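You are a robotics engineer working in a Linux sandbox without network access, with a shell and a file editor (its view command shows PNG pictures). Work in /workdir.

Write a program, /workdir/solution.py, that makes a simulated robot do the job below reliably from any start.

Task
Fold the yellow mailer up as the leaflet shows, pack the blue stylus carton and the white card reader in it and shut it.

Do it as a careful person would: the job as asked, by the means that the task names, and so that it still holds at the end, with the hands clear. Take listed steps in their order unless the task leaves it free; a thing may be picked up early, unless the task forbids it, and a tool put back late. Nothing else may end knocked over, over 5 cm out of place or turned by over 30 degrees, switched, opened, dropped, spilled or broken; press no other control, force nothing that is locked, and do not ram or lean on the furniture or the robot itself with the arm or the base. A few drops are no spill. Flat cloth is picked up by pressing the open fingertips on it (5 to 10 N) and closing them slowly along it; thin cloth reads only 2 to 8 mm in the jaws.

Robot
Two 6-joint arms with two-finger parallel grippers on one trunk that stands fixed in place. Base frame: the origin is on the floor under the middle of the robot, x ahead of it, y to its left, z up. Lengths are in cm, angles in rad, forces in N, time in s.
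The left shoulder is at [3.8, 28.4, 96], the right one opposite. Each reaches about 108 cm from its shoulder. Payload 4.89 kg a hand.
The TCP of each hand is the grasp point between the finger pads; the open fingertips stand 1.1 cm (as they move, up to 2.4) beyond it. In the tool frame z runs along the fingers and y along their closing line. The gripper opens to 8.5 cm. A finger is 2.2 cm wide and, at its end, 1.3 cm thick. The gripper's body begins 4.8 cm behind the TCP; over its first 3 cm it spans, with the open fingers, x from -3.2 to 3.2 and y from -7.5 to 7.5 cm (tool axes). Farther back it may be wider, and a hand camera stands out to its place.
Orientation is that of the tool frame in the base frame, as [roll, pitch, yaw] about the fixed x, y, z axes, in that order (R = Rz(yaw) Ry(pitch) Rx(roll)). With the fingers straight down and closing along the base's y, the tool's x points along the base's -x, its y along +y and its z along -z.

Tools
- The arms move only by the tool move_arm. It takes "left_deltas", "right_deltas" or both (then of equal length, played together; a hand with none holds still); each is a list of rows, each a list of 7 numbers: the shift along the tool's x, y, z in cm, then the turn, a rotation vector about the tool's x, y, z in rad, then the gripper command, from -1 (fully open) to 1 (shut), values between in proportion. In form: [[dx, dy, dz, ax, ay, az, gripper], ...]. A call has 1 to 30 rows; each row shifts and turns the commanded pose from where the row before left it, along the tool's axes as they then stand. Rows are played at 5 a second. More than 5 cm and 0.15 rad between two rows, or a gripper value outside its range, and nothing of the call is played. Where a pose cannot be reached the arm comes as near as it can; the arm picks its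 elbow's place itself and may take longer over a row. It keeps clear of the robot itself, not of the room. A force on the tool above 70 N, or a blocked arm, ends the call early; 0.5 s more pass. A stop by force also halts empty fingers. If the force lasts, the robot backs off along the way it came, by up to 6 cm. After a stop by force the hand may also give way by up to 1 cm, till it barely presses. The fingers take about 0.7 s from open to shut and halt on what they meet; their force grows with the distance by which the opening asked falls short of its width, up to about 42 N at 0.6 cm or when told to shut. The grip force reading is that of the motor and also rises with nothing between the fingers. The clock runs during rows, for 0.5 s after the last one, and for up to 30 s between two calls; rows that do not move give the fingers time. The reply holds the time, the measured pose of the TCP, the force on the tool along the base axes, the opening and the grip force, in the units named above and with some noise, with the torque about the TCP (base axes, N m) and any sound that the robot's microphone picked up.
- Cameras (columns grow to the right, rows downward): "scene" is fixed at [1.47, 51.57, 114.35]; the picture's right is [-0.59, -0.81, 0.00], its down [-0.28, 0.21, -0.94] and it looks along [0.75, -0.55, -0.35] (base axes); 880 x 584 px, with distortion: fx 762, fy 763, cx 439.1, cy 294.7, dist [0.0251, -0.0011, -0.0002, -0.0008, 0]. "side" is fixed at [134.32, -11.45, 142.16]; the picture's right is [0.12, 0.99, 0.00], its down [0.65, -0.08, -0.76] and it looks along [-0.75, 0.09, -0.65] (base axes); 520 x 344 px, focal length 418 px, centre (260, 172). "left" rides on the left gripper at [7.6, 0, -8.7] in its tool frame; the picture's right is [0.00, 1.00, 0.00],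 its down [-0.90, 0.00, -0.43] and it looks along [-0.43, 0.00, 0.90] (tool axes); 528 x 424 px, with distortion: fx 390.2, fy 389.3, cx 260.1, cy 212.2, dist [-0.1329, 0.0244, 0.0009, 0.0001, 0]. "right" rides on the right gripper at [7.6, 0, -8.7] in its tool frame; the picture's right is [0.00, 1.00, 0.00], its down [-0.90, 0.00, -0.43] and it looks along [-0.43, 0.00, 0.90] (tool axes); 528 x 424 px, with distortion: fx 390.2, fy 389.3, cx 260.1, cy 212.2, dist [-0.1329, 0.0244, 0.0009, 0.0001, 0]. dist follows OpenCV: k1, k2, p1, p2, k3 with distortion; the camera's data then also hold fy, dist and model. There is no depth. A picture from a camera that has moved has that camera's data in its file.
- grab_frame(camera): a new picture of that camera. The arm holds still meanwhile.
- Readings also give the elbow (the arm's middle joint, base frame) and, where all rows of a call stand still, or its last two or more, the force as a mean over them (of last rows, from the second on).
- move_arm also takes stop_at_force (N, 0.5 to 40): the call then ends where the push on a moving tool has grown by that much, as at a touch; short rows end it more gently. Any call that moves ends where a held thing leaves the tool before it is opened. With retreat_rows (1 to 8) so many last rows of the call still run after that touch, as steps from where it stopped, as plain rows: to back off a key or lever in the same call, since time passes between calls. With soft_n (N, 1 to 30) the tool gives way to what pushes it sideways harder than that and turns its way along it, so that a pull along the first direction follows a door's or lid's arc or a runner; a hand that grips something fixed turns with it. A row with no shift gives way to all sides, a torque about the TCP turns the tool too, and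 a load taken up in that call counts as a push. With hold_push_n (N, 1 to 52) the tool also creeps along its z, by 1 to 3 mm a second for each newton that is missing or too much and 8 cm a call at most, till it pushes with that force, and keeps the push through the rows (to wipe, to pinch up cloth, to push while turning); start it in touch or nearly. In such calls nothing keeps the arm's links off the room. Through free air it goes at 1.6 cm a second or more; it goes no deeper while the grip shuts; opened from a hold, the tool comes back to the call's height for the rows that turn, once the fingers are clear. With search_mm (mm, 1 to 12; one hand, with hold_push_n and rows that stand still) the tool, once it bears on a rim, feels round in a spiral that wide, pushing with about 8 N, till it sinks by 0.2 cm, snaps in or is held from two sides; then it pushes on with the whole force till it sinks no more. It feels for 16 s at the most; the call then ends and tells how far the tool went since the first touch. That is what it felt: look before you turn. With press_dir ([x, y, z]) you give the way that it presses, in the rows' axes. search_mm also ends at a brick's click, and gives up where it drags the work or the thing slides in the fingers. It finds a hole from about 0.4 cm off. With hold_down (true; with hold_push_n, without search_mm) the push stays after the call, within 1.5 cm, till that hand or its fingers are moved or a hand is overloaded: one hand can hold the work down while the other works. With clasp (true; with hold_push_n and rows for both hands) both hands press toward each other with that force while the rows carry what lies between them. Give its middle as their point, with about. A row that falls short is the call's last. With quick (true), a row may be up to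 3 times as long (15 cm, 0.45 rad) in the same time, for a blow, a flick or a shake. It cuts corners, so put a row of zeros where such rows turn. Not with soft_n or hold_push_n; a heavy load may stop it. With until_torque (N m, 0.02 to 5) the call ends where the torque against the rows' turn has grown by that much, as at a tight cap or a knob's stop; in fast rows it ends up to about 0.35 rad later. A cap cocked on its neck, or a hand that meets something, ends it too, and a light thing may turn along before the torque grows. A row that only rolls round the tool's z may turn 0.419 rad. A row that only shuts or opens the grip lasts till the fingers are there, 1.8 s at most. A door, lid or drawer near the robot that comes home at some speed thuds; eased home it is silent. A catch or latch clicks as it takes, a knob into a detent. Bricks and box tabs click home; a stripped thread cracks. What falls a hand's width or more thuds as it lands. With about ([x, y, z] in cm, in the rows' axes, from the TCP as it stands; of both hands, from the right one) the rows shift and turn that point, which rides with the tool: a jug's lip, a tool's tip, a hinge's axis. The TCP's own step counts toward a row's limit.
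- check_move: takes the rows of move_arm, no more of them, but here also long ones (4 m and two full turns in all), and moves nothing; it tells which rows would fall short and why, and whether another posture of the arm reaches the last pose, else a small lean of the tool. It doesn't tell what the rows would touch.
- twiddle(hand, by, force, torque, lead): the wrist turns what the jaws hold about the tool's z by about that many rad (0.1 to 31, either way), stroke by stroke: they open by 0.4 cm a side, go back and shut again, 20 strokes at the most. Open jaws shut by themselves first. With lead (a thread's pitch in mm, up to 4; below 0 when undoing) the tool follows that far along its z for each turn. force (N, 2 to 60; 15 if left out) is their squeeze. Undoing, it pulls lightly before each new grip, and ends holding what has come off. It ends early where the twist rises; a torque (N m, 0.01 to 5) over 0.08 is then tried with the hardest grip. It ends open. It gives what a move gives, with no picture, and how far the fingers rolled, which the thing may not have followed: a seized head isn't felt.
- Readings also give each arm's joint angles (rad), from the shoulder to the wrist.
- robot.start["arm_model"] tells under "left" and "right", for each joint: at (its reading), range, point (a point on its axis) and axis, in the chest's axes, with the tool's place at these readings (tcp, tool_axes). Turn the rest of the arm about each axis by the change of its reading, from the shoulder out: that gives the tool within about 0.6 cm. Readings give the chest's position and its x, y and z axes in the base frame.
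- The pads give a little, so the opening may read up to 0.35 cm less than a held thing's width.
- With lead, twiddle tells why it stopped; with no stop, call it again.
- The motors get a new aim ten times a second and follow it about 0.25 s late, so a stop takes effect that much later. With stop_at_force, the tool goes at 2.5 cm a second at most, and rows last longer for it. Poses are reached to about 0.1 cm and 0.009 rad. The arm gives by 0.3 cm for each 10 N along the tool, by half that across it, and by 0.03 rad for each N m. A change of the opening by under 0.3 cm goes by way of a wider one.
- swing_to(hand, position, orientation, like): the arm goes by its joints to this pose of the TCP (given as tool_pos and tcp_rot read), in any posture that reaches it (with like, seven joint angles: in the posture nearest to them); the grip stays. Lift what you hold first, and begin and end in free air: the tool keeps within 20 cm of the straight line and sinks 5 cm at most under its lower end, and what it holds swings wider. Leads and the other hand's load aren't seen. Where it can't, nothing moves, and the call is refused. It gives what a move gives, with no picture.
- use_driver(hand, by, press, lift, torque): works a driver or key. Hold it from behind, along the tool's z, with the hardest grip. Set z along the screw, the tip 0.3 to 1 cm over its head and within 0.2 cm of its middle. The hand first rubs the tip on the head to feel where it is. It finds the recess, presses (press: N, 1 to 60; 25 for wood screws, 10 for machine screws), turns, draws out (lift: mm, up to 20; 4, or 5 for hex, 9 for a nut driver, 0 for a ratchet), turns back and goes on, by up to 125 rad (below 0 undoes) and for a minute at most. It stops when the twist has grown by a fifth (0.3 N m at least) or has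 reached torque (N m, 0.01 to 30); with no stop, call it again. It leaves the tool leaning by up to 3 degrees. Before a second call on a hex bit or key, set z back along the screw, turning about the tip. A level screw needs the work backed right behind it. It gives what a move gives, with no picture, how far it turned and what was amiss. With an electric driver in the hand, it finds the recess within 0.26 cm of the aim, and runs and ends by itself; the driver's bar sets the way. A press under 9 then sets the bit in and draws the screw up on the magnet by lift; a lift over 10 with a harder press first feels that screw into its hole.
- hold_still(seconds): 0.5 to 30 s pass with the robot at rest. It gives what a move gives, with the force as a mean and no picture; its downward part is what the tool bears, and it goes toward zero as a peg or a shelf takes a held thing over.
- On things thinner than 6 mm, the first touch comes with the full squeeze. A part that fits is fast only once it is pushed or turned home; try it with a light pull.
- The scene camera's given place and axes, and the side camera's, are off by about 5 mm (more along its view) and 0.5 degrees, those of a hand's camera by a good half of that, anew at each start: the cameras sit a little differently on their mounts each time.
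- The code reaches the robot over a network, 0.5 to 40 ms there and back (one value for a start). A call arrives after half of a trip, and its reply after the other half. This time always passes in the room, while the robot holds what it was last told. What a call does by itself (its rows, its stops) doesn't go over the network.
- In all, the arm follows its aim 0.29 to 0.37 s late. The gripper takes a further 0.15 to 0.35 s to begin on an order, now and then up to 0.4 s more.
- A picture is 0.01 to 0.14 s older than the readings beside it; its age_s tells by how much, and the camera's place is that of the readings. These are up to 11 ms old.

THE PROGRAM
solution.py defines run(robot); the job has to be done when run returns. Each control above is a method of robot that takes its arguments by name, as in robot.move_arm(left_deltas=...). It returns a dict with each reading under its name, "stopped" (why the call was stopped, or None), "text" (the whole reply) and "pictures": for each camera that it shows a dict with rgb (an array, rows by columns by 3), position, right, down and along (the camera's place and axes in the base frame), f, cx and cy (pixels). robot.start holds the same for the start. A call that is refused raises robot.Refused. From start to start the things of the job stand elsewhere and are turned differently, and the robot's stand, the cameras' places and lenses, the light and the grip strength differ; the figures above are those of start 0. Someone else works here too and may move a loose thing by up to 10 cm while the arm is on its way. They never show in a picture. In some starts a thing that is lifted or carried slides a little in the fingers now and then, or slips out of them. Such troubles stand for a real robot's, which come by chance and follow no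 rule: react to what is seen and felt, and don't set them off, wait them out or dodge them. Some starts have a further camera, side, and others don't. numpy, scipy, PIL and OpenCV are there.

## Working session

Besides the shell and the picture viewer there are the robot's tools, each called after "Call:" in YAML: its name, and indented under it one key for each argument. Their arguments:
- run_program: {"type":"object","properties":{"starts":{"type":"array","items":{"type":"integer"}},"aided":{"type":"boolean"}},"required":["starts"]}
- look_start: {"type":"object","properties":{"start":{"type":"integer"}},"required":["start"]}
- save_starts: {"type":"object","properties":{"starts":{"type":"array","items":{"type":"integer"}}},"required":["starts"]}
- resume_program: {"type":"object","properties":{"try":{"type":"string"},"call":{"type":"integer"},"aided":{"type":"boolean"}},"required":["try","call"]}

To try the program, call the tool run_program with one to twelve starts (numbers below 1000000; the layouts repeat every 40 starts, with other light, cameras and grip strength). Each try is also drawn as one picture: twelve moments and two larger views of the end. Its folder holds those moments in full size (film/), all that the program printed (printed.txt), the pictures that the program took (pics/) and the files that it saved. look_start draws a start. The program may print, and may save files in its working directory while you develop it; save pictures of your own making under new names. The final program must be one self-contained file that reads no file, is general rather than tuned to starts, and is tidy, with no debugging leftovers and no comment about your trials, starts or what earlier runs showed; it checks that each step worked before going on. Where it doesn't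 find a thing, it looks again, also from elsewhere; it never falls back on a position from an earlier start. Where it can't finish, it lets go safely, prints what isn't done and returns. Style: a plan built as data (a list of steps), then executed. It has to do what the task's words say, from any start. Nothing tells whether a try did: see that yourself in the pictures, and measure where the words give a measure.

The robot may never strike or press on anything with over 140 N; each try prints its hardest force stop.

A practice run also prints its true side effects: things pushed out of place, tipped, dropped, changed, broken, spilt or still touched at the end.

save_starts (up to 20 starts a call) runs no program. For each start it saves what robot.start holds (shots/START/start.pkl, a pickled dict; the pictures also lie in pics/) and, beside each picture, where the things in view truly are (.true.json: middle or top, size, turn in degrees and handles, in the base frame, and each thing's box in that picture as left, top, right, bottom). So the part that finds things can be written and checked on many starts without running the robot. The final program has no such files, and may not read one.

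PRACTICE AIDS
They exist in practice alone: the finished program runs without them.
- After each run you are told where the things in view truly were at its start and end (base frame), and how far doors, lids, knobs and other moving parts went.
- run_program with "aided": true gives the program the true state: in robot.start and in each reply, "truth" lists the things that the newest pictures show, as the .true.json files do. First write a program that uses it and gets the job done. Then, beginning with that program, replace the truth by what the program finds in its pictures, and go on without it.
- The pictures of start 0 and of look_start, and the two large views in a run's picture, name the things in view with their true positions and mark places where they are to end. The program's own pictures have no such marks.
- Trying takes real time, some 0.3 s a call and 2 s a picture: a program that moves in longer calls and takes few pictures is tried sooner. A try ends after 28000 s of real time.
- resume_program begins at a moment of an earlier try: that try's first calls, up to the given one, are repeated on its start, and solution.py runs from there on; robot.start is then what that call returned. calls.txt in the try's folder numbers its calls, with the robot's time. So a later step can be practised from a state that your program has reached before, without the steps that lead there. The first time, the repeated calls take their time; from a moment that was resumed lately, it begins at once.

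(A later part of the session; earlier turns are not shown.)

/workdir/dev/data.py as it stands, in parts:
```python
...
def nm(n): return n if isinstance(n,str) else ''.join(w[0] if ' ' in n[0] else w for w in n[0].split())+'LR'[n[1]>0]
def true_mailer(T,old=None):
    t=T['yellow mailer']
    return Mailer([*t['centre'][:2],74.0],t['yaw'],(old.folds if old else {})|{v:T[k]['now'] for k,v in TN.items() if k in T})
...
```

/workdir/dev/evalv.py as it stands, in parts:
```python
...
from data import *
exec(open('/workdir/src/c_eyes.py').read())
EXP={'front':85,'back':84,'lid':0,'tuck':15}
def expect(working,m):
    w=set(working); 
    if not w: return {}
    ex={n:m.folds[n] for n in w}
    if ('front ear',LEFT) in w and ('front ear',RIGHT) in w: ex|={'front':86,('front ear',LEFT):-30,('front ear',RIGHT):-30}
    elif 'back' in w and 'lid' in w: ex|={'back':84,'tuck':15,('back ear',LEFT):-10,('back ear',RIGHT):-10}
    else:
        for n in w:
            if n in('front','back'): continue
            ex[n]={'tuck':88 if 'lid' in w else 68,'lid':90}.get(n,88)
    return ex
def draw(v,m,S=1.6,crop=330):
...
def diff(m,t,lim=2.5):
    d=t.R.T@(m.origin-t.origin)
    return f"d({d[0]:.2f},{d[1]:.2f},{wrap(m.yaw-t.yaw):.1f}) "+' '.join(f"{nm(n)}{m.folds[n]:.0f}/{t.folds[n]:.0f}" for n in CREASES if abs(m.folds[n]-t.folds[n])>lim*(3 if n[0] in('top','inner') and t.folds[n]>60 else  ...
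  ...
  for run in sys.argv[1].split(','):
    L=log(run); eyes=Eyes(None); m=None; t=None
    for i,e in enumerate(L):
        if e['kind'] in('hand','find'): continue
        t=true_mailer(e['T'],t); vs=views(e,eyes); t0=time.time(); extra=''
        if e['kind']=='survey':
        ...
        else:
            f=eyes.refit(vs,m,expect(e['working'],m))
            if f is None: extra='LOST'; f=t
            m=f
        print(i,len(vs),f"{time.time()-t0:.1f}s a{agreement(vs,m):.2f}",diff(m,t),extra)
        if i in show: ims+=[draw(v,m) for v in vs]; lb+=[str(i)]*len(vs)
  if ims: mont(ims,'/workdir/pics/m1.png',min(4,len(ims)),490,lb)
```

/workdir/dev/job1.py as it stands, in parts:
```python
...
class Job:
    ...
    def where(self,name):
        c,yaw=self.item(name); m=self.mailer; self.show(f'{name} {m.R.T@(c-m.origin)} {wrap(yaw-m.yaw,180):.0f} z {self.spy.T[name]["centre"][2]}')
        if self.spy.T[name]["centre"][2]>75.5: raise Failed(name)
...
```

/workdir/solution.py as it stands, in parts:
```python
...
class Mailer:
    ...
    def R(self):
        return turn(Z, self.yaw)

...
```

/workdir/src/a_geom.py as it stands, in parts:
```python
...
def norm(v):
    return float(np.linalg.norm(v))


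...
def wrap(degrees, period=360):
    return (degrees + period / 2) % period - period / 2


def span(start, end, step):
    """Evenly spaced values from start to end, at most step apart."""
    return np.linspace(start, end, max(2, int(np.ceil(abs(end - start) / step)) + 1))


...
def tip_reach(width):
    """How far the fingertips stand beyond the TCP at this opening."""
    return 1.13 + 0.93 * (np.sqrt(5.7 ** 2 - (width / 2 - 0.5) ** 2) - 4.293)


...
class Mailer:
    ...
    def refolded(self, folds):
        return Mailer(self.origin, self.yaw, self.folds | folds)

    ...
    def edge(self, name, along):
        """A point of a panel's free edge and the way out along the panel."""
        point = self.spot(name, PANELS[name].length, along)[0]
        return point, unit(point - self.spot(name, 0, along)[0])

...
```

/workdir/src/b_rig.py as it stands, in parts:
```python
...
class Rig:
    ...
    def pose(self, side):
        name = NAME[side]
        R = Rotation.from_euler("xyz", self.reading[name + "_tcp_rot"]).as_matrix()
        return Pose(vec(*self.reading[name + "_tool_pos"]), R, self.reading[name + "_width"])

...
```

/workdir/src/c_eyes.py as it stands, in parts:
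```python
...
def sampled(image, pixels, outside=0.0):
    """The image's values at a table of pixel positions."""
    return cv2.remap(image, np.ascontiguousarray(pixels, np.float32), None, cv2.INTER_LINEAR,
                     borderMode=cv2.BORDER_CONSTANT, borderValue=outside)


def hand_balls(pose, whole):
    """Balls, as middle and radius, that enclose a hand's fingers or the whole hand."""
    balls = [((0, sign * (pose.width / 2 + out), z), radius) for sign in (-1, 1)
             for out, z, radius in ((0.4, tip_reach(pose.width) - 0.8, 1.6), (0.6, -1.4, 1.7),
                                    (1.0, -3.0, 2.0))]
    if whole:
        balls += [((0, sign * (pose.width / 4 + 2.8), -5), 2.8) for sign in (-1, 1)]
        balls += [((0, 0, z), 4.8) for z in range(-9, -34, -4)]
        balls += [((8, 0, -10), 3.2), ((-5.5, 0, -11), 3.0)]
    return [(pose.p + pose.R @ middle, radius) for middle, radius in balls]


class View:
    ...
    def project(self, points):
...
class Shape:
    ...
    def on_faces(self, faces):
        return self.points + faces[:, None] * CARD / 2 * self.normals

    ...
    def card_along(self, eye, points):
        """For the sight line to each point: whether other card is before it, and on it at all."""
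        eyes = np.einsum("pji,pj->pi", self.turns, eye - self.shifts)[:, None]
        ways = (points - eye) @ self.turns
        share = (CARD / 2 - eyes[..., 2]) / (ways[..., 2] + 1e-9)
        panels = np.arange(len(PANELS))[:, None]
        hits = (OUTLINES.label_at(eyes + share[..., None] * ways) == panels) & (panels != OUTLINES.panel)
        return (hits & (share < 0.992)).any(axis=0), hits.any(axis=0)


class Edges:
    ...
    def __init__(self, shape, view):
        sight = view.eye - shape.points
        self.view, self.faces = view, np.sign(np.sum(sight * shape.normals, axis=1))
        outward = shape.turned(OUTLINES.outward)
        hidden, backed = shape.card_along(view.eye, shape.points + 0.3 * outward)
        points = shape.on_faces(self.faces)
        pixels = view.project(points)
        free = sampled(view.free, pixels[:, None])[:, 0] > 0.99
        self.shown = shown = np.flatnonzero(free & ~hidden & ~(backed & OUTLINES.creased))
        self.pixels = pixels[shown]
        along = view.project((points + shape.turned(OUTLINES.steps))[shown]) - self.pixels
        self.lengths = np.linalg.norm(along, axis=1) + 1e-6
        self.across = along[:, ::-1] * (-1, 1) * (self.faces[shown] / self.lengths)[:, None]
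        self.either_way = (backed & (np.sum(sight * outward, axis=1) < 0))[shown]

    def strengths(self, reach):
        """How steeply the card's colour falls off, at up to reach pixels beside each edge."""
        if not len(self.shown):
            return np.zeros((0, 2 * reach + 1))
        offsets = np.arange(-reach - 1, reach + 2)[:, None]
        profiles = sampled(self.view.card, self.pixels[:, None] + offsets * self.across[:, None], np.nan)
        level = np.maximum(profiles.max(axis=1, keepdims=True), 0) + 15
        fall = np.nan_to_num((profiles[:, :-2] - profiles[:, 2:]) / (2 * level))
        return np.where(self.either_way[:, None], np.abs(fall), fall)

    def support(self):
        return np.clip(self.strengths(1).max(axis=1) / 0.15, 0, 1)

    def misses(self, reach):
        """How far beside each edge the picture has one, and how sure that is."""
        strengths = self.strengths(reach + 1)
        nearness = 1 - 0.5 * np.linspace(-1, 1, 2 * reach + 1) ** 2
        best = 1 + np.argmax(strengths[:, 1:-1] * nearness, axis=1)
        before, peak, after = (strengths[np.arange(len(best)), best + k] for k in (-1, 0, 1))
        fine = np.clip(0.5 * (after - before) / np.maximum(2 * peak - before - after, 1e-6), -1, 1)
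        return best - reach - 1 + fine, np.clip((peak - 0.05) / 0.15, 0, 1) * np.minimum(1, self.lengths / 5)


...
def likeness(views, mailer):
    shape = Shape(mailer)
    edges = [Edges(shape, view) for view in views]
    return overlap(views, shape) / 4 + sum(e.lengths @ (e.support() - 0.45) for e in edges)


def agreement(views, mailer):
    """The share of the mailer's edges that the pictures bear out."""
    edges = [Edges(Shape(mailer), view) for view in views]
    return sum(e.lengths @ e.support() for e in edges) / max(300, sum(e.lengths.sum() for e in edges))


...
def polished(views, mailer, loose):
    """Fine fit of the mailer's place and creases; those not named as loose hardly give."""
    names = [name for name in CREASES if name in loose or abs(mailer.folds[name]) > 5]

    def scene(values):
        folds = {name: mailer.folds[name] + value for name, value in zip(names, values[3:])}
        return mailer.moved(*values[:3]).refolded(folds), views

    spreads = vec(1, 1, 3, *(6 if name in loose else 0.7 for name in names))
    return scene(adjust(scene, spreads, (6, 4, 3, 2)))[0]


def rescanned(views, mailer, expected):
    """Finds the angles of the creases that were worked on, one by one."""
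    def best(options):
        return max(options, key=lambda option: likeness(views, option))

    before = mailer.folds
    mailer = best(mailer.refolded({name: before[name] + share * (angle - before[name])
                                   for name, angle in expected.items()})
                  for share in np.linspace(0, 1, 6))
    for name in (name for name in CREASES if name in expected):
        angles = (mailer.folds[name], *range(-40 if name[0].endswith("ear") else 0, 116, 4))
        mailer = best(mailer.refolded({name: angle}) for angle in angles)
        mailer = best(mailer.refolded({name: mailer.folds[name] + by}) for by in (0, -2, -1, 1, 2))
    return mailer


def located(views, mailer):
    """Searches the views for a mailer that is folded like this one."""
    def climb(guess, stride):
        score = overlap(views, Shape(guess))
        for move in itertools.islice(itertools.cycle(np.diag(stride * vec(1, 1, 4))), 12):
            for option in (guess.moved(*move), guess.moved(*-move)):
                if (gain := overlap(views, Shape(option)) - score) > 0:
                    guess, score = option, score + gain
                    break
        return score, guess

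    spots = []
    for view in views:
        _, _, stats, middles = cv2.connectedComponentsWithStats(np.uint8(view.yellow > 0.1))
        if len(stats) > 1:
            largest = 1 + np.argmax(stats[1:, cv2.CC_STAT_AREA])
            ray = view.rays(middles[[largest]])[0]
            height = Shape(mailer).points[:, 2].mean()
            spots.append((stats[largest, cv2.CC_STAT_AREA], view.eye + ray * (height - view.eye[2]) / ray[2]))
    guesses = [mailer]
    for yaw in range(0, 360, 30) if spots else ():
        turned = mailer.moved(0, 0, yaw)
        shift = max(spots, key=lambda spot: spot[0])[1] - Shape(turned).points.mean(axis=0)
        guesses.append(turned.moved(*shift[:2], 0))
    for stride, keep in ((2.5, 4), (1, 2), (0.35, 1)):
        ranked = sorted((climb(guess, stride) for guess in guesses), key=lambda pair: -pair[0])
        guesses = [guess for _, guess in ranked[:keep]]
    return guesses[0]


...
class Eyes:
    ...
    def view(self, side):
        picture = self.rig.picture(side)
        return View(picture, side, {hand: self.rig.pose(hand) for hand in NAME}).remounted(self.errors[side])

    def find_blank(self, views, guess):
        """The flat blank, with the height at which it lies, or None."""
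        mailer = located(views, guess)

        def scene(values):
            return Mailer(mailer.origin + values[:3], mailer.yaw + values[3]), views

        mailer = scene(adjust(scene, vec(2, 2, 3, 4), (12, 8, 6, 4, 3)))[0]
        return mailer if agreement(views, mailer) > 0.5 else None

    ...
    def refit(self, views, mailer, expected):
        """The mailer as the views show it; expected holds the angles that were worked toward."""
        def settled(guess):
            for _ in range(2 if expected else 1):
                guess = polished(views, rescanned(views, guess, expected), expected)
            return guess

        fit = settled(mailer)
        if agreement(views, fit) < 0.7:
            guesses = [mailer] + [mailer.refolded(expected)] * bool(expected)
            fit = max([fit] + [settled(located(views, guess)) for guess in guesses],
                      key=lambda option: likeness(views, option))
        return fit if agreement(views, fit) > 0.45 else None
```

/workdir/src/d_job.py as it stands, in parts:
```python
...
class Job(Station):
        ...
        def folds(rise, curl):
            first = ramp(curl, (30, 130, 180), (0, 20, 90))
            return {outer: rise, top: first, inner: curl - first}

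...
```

View /workdir/pics/m1.png

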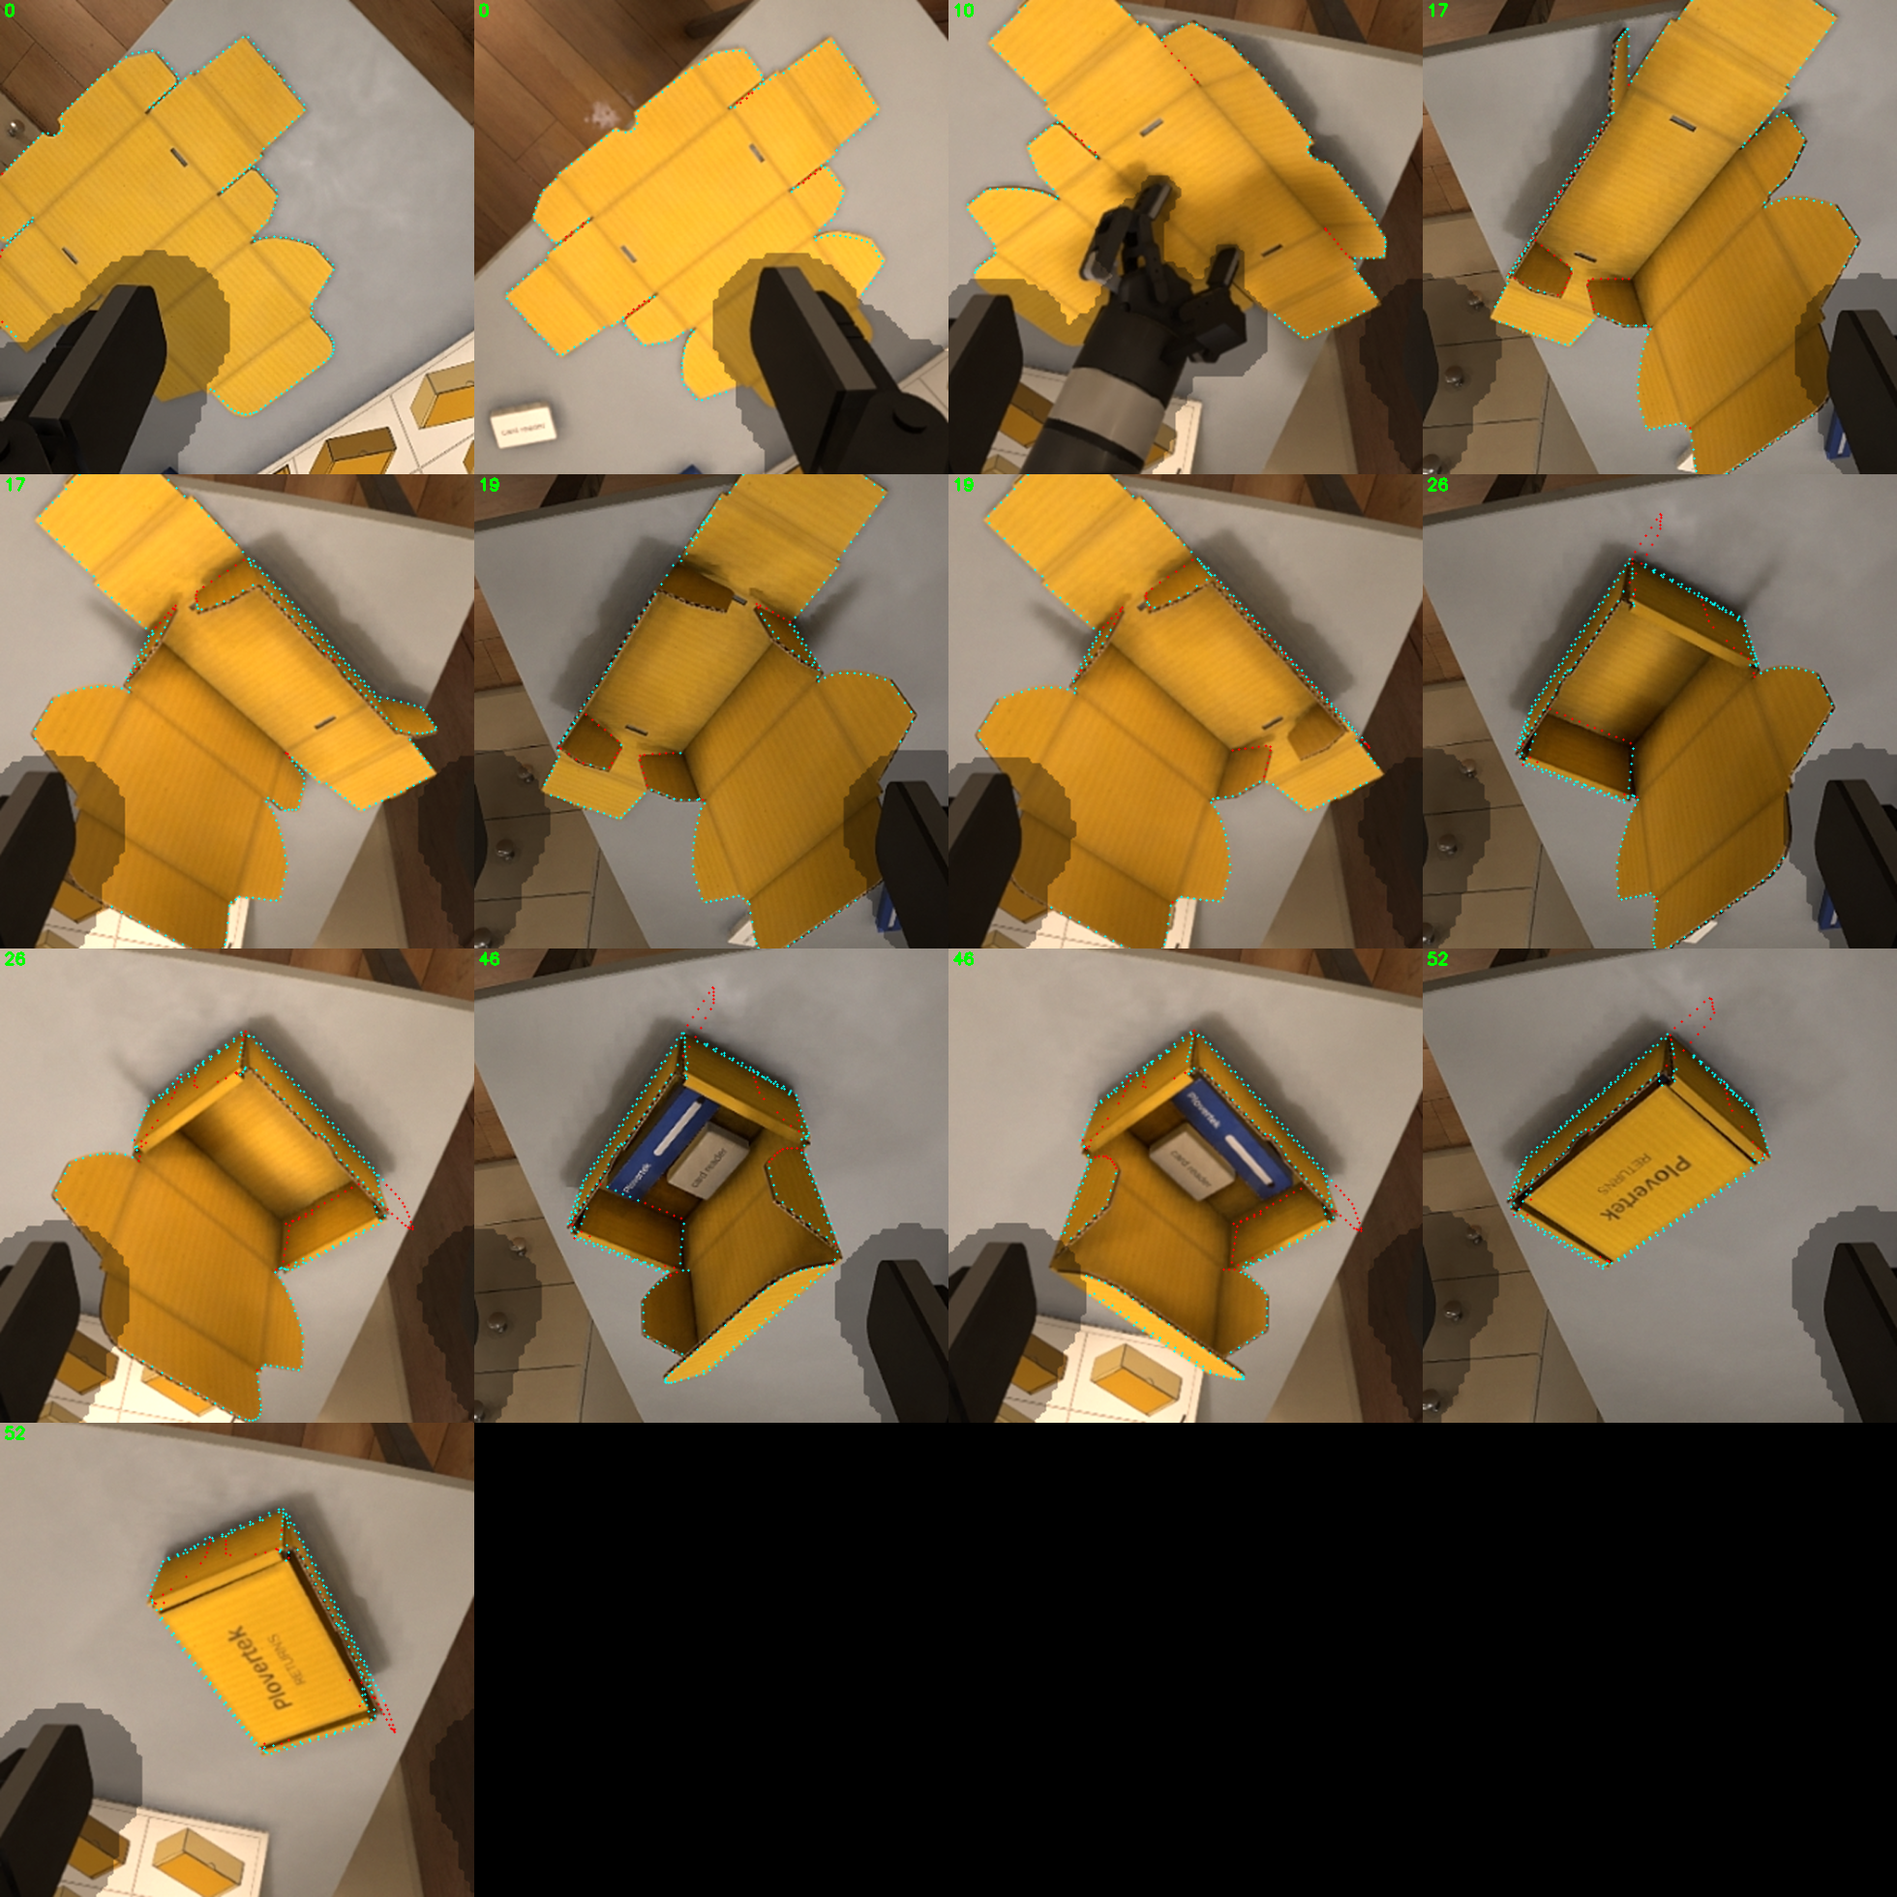

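```bash
cd /workdir; python3 - <<'EOF'
s=open('/workdir/src/c_eyes.py').read()
s=s.replace('''    balls = [((0, sign * (pose.width / 2 + out), z), radius) for sign in (-1, 1)
             for out, z, radius in ((0.4, tip_reach(pose.width) - 0.8, 1.6), (0.6, -1.4, 1.7),
                                    (1.0, -3.0, 2.0))]
''','''    balls = [((x, sign * (pose.width / 2 + out), tip_reach(pose.width) - back), radius + 0.4 * whole)
             for sign in (-1, 1) for x in (-0.7, 0.1, 0.8)
             for out, back, radius in ((0.45, 0.4, 0.8), (0.7, 1.2, 0.95), (0.7, 2.2, 1.0),
                                       (0.8, 3.2, 1.1), (1.0, 4.4, 1.6))]
''')
s=s.replace('''        """For the sight line to each point: whether other card is before it, and on it at all."""''','''        """For the sight line to each point, how far along it other card comes first."""''')
s=s.replace('''        return (hits & (share < 0.992)).any(axis=0), hits.any(axis=0)''','''        return np.where(hits, share, np.inf).min(axis=0)''')
s=s.replace('''        hidden, backed = shape.card_along(view.eye, shape.points + 0.3 * outward)
''','''        hidden = shape.card_along(view.eye, shape.points - 0.15 * outward) < 0.998
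        backed = shape.card_along(view.eye, shape.points + 0.3 * outward) < np.inf
''')
s=s.replace('''        self.either_way = (backed & (np.sum(sight * outward, axis=1) < 0))[shown]
''','''        self.backed = backed[shown]

    def weights(self):
        """The length that each point stands for; edges that fall together count once."""
        pairs = cKDTree(self.pixels).query_pairs(6, output_type="ndarray").T
        gaps, across = self.pixels[pairs[0]] - self.pixels[pairs[1]], self.across[pairs]
        shared = (np.abs(np.sum(across[0] * across[1], axis=1)) > 0.9) * (1 - np.linalg.norm(gaps, axis=1) / 6)
        shared *= np.abs(np.sum(gaps * across[0], axis=1)) < 3
        crowd = self.lengths + np.bincount(pairs.ravel(), (shared * self.lengths[pairs[::-1]]).ravel(),
                                           len(self.lengths))
        return self.lengths * np.minimum(1, np.maximum(6, self.lengths) / crowd)
''')
s=s.replace('''np.where(self.either_way[:, None], np.abs(fall), fall)''','''np.where(self.backed[:, None], np.maximum(fall, -0.7 * fall), fall)''')
s=s.replace('''sum(e.lengths @ (e.support() - 0.45) for e in edges)''','''sum(e.weights() @ (e.support() - 0.45) for e in edges)''')
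old=s[s.index('def rescanned'):s.index('def located')]
new='''def rescanned(views, mailer, before, expected):
    """Finds the angles of the creases that were worked on: all together, then one by one."""
    def merit(option):
        surprise = sum(min(25, abs(option.folds[name] - before[name]), abs(option.folds[name] - angle))
                       for name, angle in expected.items())
        return likeness(views, option) - 0.4 * len(views) * surprise

    def best(*choices):
        return max([mailer] + [mailer.refolded(folds) for folds in choices], key=merit)

    mailer = best(*({name: before[name] + share * (angle - before[name]) for name, angle in expected.items()}
                    for share in np.linspace(0.2, 1, 5)))
    for name in (name for name in CREASES if name in expected):
        low, high = sorted((before[name], expected[name]))
        mailer = best(*({name: angle} for angle in span(low - 20, high + 20, 4)))
        mailer = best(*({name: mailer.folds[name] + by} for by in (-2, -1, 1, 2)))
    return mailer


'''
s=s.replace(old,new)
s=s.replace('''            for _ in range(2 if expected else 1):
                guess = polished(views, rescanned(views, guess, expected), expected)
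            return guess
''','''            for _ in range(2 * bool(expected)):
                guess = polished(views, rescanned(views, guess, mailer.folds, expected), expected)
            return polished(views, guess, expected)
''')
open('/workdir/src/c_eyes.py','w').write(s)
s=open('/workdir/dev/evalv.py').read()
s=s.replace('''def expect(working,m):
    w=set(working); 
    if not w: return {}
''','''def expect(working,m,t,last,n):
    w=set(working); 
    if not w: return {}
    if n==1:
        ch=[k for k in CREASES if abs(t.folds[k]-last.folds[k])>3]
        if 'back' in ch: return {'back':58,'lid':0,'tuck':15} if 'lid' in w else {'back':86,'front':86}
        return {k:28 for k in ch}
''').replace('''            ex[n]={'tuck':88 if 'lid' in w else 68,'lid':90}.get(n,88)
''','''            ex[n]={'tuck':88 if 'lid' in w else 68,'lid':90}.get(n,{'outer':90,'top':85,'inner':95,'wing':90}.get(n[0],80))
            if n[0]=='outer': ex|={('front ear',n[1]):90,('back ear',n[1]):90}
        if 'lid' in w: ex|={'back':90,'front':85}
''').replace("t=true_mailer(e['T'],t); vs","last=t; t=true_mailer(e['T'],t); vs").replace("expect(e['working'],m)","expect(e['working'],m,t,last,len(vs))")
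s=s.replace('''        print(i,len(vs),''','''        d=diff(m,t); now=set(d.split()[1:]); d=' '.join(x for x in d.split() if x.split('/')[0] not in seen); seen={x.split('/')[0] for x in now}
        print(i,len(vs),''').replace('''",diff(m,t),extra)''','''",d,extra)''').replace("m=None; t=None","m=None; t=None; seen=set()")
open('/workdir/dev/evalv.py','w').write(s)
EOF
export OMP_NUM_THREADS=1; python3 dev/evalv.py 035_start7 19 26 48 52 > /tmp/a.txt 2>&1 &
python3 dev/evalv.py 035_start34,035_start38 > /tmp/b.txt 2>&1; wait; paste -d'|' <(cut -c1-80 /tmp/a.txt) /dev/null; cut -c1-150 /tmp/b.txt
```

```text
0 2 1.2s a0.91 d(-0.00,-0.45,0.1) z74.38 corner [34.75 11.96]|
1 2 1.3s a0.86 d(0.19,-0.55,0.2) |
2 2 1.7s a0.87 d(0.50,-0.31,0.4) |
3 2 0.1s a0.86 d(0.51,-0.30,0.4) |
4 8 0.8s a0.96 d(0.02,-0.02,0.1) [array([ 0.11, -0.24,  0.49, -0.12,  0.4 , -0.0|
5 2 0.1s a0.94 d(0.00,-0.02,0.1) |
6 1 0.1s a0.92 d(0.08,-0.02,0.1) |
7 1 0.6s a0.90 d(0.12,-0.04,-0.1) |
8 2 3.1s a0.93 d(0.01,-0.08,-0.2) front2/5 |
9 1 0.1s a0.89 d(0.09,-0.08,-0.3) |
10 1 0.5s a0.84 d(0.09,-0.07,-0.3) |
11 2 2.6s a0.93 d(0.01,-0.04,0.0) |
12 1 0.1s a0.95 d(-0.03,-0.03,0.2) |
13 1 0.6s a0.95 d(-0.09,0.06,-0.5) tuck35/32 |
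14 1 1.3s a0.92 d(-0.05,0.01,-0.5) |
15 2 3.7s a0.94 d(0.05,0.06,0.1) |
16 1 0.1s a0.94 d(0.09,0.11,0.0) |
17 2 3.9s a0.88 d(0.00,-0.03,0.2) front81/78 |
18 1 0.1s a0.91 d(-0.07,-0.11,0.1) beL-12/-10 |
19 2 4.5s a0.86 d(0.05,-0.03,0.1) |
20 1 0.1s a0.90 d(-0.08,-0.06,0.1) |
21 1 1.2s a0.91 d(-0.09,0.04,-0.1) lid-1/2 tuck18/15 |
22 1 0.7s a0.91 d(-0.04,-0.03,-0.0) tuck19/15 |
23 2 6.1s a0.87 d(0.07,0.05,-0.5) |
24 1 0.1s a0.88 d(0.11,0.05,-0.4) |
25 1 0.7s a0.88 d(0.10,0.13,-0.5) |
26 2 4.8s a0.88 d(0.03,0.01,-0.1) topL89/82 |
30 2 0.2s a0.87 d(0.04,0.01,-0.0) |
33 1 0.1s a0.90 d(0.06,-0.02,0.0) topL90/82 |
37 2 0.1s a0.89 d(0.03,0.02,-0.1) topL89/82 |
39 1 0.1s a0.93 d(0.04,-0.02,0.3) |
42 2 0.2s a0.90 d(0.03,0.01,0.0) |
43 1 0.1s a0.92 d(0.04,-0.01,0.4) |
44 2 2.6s a0.90 d(0.00,0.05,-0.2) |
45 1 0.1s a0.88 d(-0.05,0.12,-0.3) |
46 2 1.8s a0.89 d(-0.04,0.04,-0.4) |
47 1 0.1s a0.87 d(-0.12,0.10,-0.5) |
48 2 3.2s a0.93 d(0.02,0.03,-0.4) |
49 1 0.1s a0.90 d(-0.13,0.10,-0.4) |
50 2 2.9s a0.93 d(0.05,0.06,0.3) topL89/78 |
51 1 0.1s a0.90 d(-0.13,0.12,0.3) |
52 2 2.9s a0.94 d(-0.01,0.07,0.3) tuck100/88 |
0 2 1.4s a0.79 d(0.14,0.16,-0.0) z73.33 corner [38.75 15.12]
1 2 1.3s a0.68 d(0.02,-0.12,0.2) 
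2 2 1.3s a0.75 d(0.14,-0.10,-0.4) 
3 2 1.4s a0.68 d(0.03,0.07,-0.2) 
4 2 1.4s a0.70 d(-0.02,0.11,0.3) 
5 2 0.1s a0.70 d(-0.12,0.10,0.3) 
6 2 0.1s a0.70 d(-0.11,0.10,0.3) 
7 8 0.8s a0.91 d(-0.07,-0.03,0.5) [array([-0.17,  0.12, -0.55, -0.26,  0.1 , -0.21]), array([ 0.18, -0.19,  0.23,  0.06,  0.08, -0.  ])]
8 2 0.1s a0.87 d(-0.06,-0.06,0.5) 
9 1 0.0s a0.88 d(0.00,-0.01,0.5) 
10 1 0.6s a0.82 d(0.02,0.01,-0.1) 
11 2 2.6s a0.85 d(-0.02,0.01,0.1) front90/86 
12 1 0.1s a0.85 d(-0.10,-0.04,0.1) 
13 1 0.6s a0.82 d(-0.09,-0.02,0.6) front89/84 tuck40/35 
14 1 6.0s a0.61 d(0.22,0.36,-1.2) back60/57 lid5/1 tuck1/15 outerR0/-4 
15 2 3.4s a0.82 d(-0.04,0.01,0.2) front88/80 
16 1 0.1s a0.81 d(-0.02,0.03,0.2) 
17 2 4.2s a0.87 d(-0.01,0.06,0.3) front78/75 
18 1 0.1s a0.83 d(0.09,0.08,-0.2) 
19 2 4.2s a0.86 d(-0.09,-0.03,0.2) front77/74 feL-0/84 
20 1 0.1s a0.83 d(0.12,-0.01,-0.2) 
21 1 0.9s a0.81 d(0.16,0.11,-0.9) front84/87 outerR0/-3 
22 1 0.7s a0.84 d(0.16,0.12,-0.9) front83/87 innerL16/24 
23 2 6.4s a0.83 d(-0.04,0.10,-0.2) 
24 1 0.1s a0.84 d(-0.03,0.11,-0.3) 
25 1 0.7s a0.84 d(-0.03,0.11,-0.3) 
26 2 4.8s a0.85 d(-0.07,0.04,0.2) 
29 1 0.1s a0.84 d(-0.04,0.02,0.2) 
33 2 0.2s a0.90 d(-0.07,0.04,0.2) 
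35 1 0.1s a0.90 d(-0.07,0.02,0.1) 
38 2 0.1s a0.90 d(-0.07,0.03,0.2) 
39 1 0.1s a0.90 d(-0.03,0.08,0.3) 
40 2 2.6s a0.87 d(0.08,0.07,-0.0) 
41 1 0.1s a0.88 d(-0.15,0.11,-0.0) 
42 2 1.6s a0.87 d(-0.04,0.12,-0.0) 
43 1 0.1s a0.87 d(-0.21,0.18,-0.1) 
44 2 3.1s a0.93 d(0.12,0.08,0.3) topL81/94 innerL93/86 wingL82/89 wingR85/89 
0 2 1.4s a0.91 d(-0.28,-0.14,-0.6) z74.72 corner [38.91 15.29]
1 2 1.3s a0.86 d(-0.54,-0.57,-0.1) 
2 2 1.1s a0.87 d(0.13,-0.63,-0.3) 
5 2 0.1s a0.87 d(0.14,-0.63,-0.3) 
6 2 0.1s a0.87 d(0.16,-0.59,0.0) 
7 2 0.1s a0.88 d(0.16,-0.59,0.0) 
8 8 0.7s a0.94 d(-0.03,-0.06,-0.0) [array([ 0.06, -0.1 , -0.04, -0.19,  0.28,  0.14]), array([ 0.02, -0.04,  0.44, -0.  , -0.32, -0.07])]
9 2 0.1s a0.90 d(-0.02,-0.11,-0.0) 
10 1 0.0s a0.89 d(0.04,-0.08,-0.1) 
11 1 0.4s a0.83 d(0.06,-0.12,0.1) 
12 2 2.5s a0.87 d(-0.04,-0.03,0.1) 
13 1 0.7s a0.91 d(-0.05,-0.05,0.2) 
14 1 0.6s a0.90 d(-0.10,-0.04,0.4) 
15 1 1.3s a0.84 d(0.01,-0.02,-0.6) lid5/1 tuck5/16 
```

```bash
cd /workdir; OMP_NUM_THREADS=1 python3 dev/evalv.py 035_start34 3 11 14 19 22 > /dev/null
```

```text
(no output)
```

View /workdir/pics/m1.png

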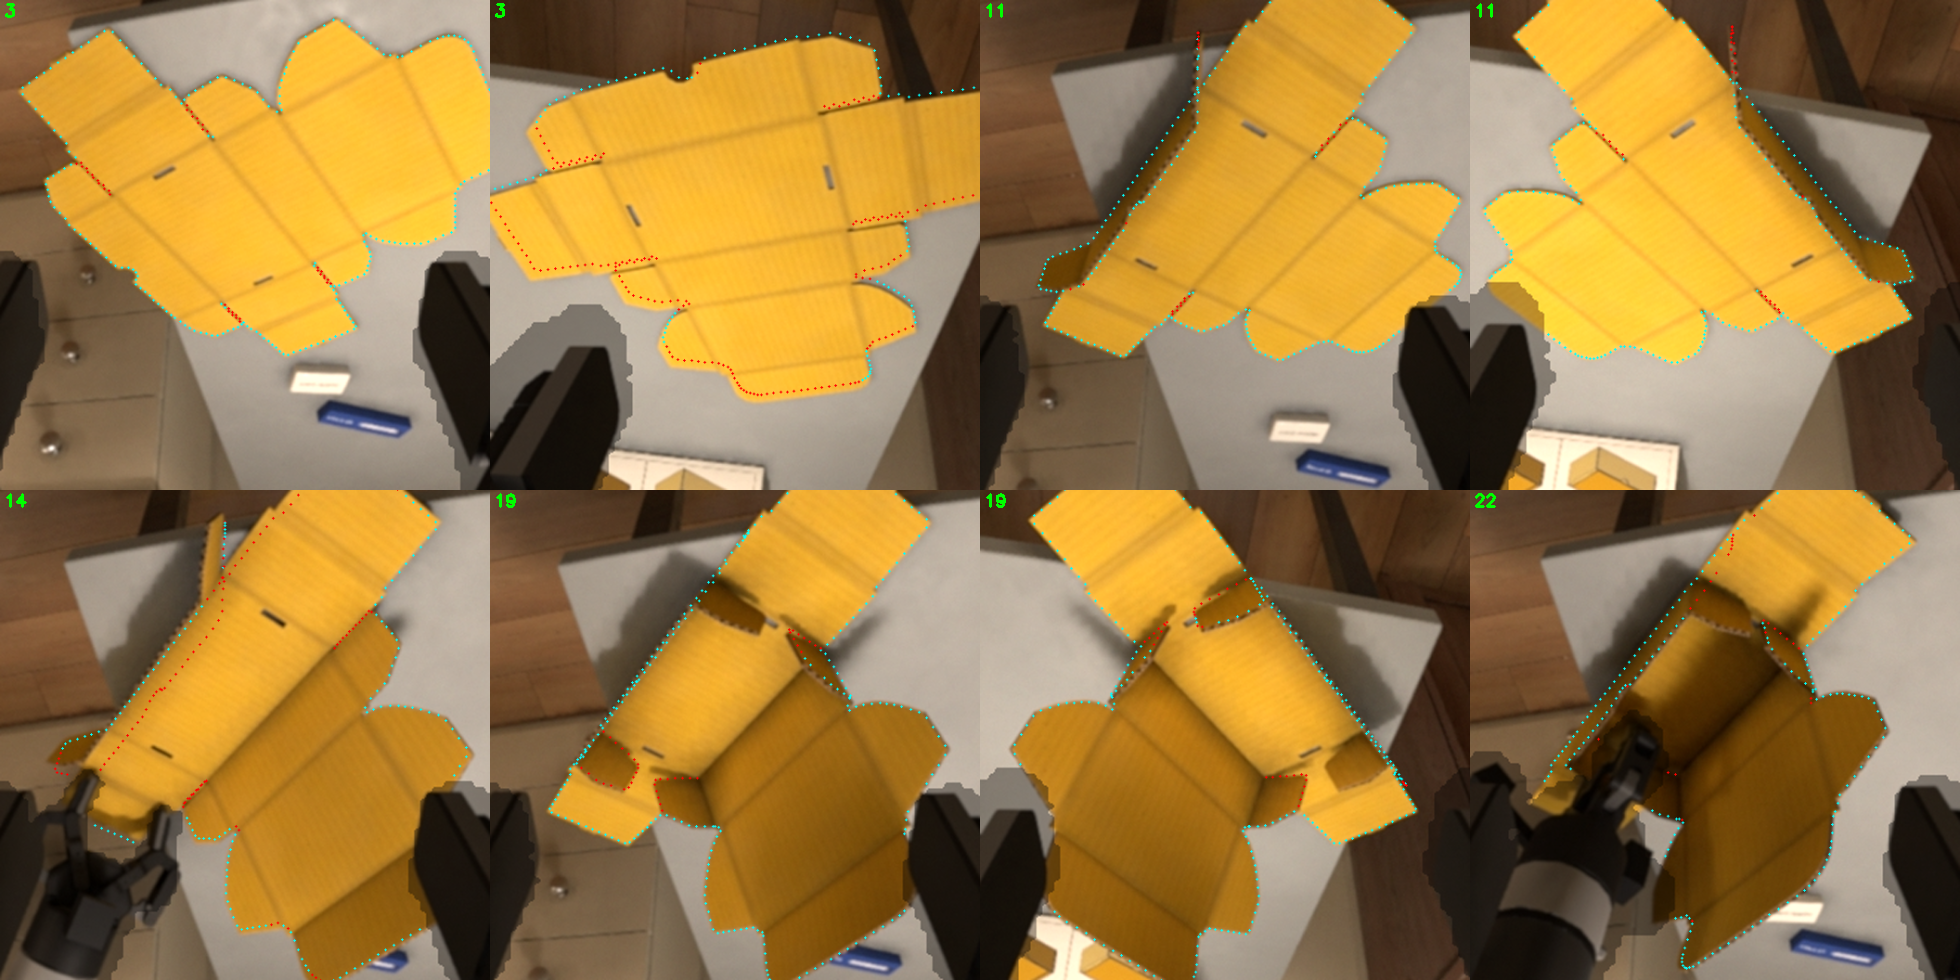

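```bash
cd /workdir; python3 - <<'EOF'
s=open('/workdir/src/c_eyes.py').read()
old=s[s.index("        self.backed = backed[shown]"):s.index("    def misses")]
new='''        self.backed = backed[shown]
        rims = view.project(shape.on_faces(-self.faces)[shown]) - self.pixels
        self.rims = np.maximum(0, np.sum(rims * self.across, axis=1))

    def weights(self):
        """The length that each point stands for; edges that fall together count once."""
        pairs = cKDTree(self.pixels).query_pairs(8, output_type="ndarray").T
        gaps, across = self.pixels[pairs[0]] - self.pixels[pairs[1]], self.across[pairs]
        beside = np.sum(gaps * across[0], axis=1)
        along = np.linalg.norm(gaps - beside[:, None] * across[0], axis=1)
        shared = (np.maximum(0, 1 - along / 7) * (np.abs(beside) < 3.5)
                  * (np.abs(np.sum(across[0] * across[1], axis=1)) > 0.9))
        crowd = self.lengths + np.bincount(pairs.ravel(), (shared * self.lengths[pairs[::-1]]).ravel(),
                                           len(self.lengths))
        return self.lengths * np.minimum(1, np.maximum(7, self.lengths) / crowd)

    def falls(self, offsets):
        """How steeply the card's colour falls off at these offsets beside each edge."""
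        pixels = self.pixels[:, None] + offsets[..., None] * self.across[:, None]
        profiles = sampled(self.view.card, pixels, np.nan)
        level = np.maximum(profiles.max(axis=1, keepdims=True), 0) + 15
        return np.nan_to_num((profiles[:, :-2] - profiles[:, 2:]) / (2 * level))

    def strengths(self, reach):
        """How clear an edge there is, up to reach pixels aside; 1 is a good one.

        Before other card an edge is fainter, and the colour may rise again beyond its dark rim.
        """
        if not len(self.shown):
            return np.zeros((0, 2 * reach + 1))
        offsets = np.arange(-reach - 1, reach + 2)[None]
        fall, rise = self.falls(offsets), -self.falls(offsets + self.rims[:, None])
        return np.where(self.backed[:, None], np.maximum(fall, rise) / 0.085, fall / 0.15)

    def support(self, slack=1):
        return np.clip(self.strengths(slack).max(axis=1), 0, 1)

'''
s=s.replace(old,new)
s=s.replace("np.clip((peak - 0.05) / 0.15, 0, 1) * np.minimum(1, self.lengths / 5)","np.clip(peak - 0.35, 0, 1) * self.weights() / np.where(self.backed, 10, 6)")
s=s.replace('''def agreement(views, mailer):''','''def agreement(views, mailer, slack=1):''').replace("sum(e.lengths @ e.support() for e in edges) / max(300,","sum(e.lengths @ e.support(slack) for e in edges) / max(300,")
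s=s.replace("agreement(views, mailer) > 0.5","agreement(views, mailer, 4) > 0.65")
s=s.replace('''        fit = settled(mailer)
        if agreement(views, fit) < 0.7:''','''        fit, slack = settled(mailer), 1 if self.calibrated else 4
        if agreement(views, fit, slack) < 0.74:''').replace("return fit if agreement(views, fit) > 0.45 else None","return fit if agreement(views, fit, slack) > 0.55 else None")
s=s.replace("6 if name in loose else 0.7","6 if name in loose else 0.5 * len(views)")
open('/workdir/src/c_eyes.py','w').write(s)
s=open('/workdir/dev/evalv.py').read()
s=s.replace("return {'back':58,'lid':0,'tuck':15} if","return {'back':58,'tuck':15,'front':m.folds['front']} if").replace("ex|={'back':84,'tuck':15,","ex|={'back':84,'tuck':15,'front':m.folds['front'],")
s=s.replace('''        if i in show''','''        if e['kind']=='refit' and len(vs)==2:
            mg=[]
            for n in e['working']:
                if n[0]in('top','inner') or (n=='tuck' and 'lid' in e['working'] and m.folds['lid']>80): continue
                g=likeness(vs,m)-max(likeness(vs,m.refolded({n:a})) for a in range(-32,120,4) if abs(a-m.folds[n])>14)
                if g<35: mg.append(f"{nm(n)}:{g:.0f}")
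            if mg: print('      margins',*mg)
        if i in show''')
s=s.replace("        print(i,len(vs),","        dd=t.R.T@(m.origin-t.origin)\n        if ' ' in d or extra or agreement(vs,m,1 if eyes.calibrated else 4)<.82 or (eyes.calibrated and (abs(dd[:2]).max()>.14 or abs(wrap(m.yaw-t.yaw))>.8)): print(i,len(vs),").replace("a{agreement(vs,m):.2f}","a{agreement(vs,m,1 if eyes.calibrated else 4):.2f}")
open('/workdir/dev/evalv.py','w').write(s)
EOF
export OMP_NUM_THREADS=1; python3 dev/evalv.py 035_start7 > /tmp/a.txt 2>&1 &
python3 dev/evalv.py 035_start34,035_start38 > /tmp/b.txt 2>&1; wait; cut -c1-110 /tmp/a.txt /tmp/b.txt
```

```text
0 2 1.2s a0.97 d(-0.00,-0.46,0.1) z74.39 corner [34.75 11.96]
4 8 0.5s a0.98 d(0.02,-0.02,0.1) [array([ 0.08, -0.24,  0.48, -0.13,  0.43, -0.03]), array([ 0.28,  0.06,  0.3
8 2 2.0s a0.98 d(0.01,-0.08,-0.2) front2/5 
13 1 0.4s a0.97 d(-0.09,0.05,-0.4) tuck35/32 
15 2 3.6s a0.97 d(0.08,0.06,0.2) tuck18/15 
17 2 2.8s a0.96 d(0.00,-0.03,0.2) beL-12/-10 
18 1 0.1s a0.98 d(-0.07,-0.11,0.1) beL-13/-10 
22 1 0.5s a0.95 d(-0.06,-0.03,-0.1) tuck18/15 
50 2 3.5s a0.98 d(0.06,0.06,0.3) topL87/78 innerL92/101 innerR91/100 
52 2 3.5s a0.97 d(0.03,0.06,0.3) tuck100/88 
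0 2 1.3s a0.93 d(0.14,0.16,0.0) z73.33 corner [38.76 15.12]
7 8 0.6s a0.96 d(-0.07,-0.02,0.5) [array([-0.19,  0.12, -0.57, -0.27,  0.13, -0.25]), array([ 0.2 , -0.21,  0.
12 1 0.0s a0.92 d(-0.11,-0.07,0.1) front87/84 
13 1 0.5s a0.95 d(-0.08,-0.02,0.7) tuck41/35 
14 1 4.9s a0.72 d(0.33,0.37,-0.9) front71/79 tuck-4/15 outerR0/-4 
17 2 4.0s a0.94 d(-0.01,0.03,0.3) feR85/82 
21 1 0.9s a0.89 d(0.09,0.11,-0.9) front84/87 outerR0/-3 
22 1 0.6s a0.90 d(0.10,0.11,-1.0) innerL18/24 
23 2 4.3s a0.92 d(-0.03,0.09,-0.1) innerL92/100 
26 2 5.2s a0.92 d(-0.07,0.03,0.2) innerR71/93 
33 2 0.2s a0.94 d(-0.06,0.03,0.3) innerL91/101 innerR70/93 
41 1 0.1s a0.92 d(-0.18,0.12,-0.1) 
42 2 2.0s a0.92 d(-0.03,0.12,0.1) wingR87/84 
43 1 0.1s a0.91 d(-0.20,0.18,-0.2) 
44 2 3.8s a0.96 d(0.13,0.07,0.4) front88/85 topL84/94 wingL83/89 wingR86/89 
      margins lid:17
0 2 1.6s a0.95 d(-0.28,-0.14,-0.6) z74.71 corner [38.91 15.29]
8 8 0.9s a0.98 d(-0.02,-0.06,0.0) [array([ 0.05, -0.1 , -0.05, -0.2 ,  0.3 ,  0.1 ]), array([ 0.04, -0.04,  0.
15 1 1.3s a0.90 d(-0.00,-0.06,0.2) back63/58 tuck4/16 
```

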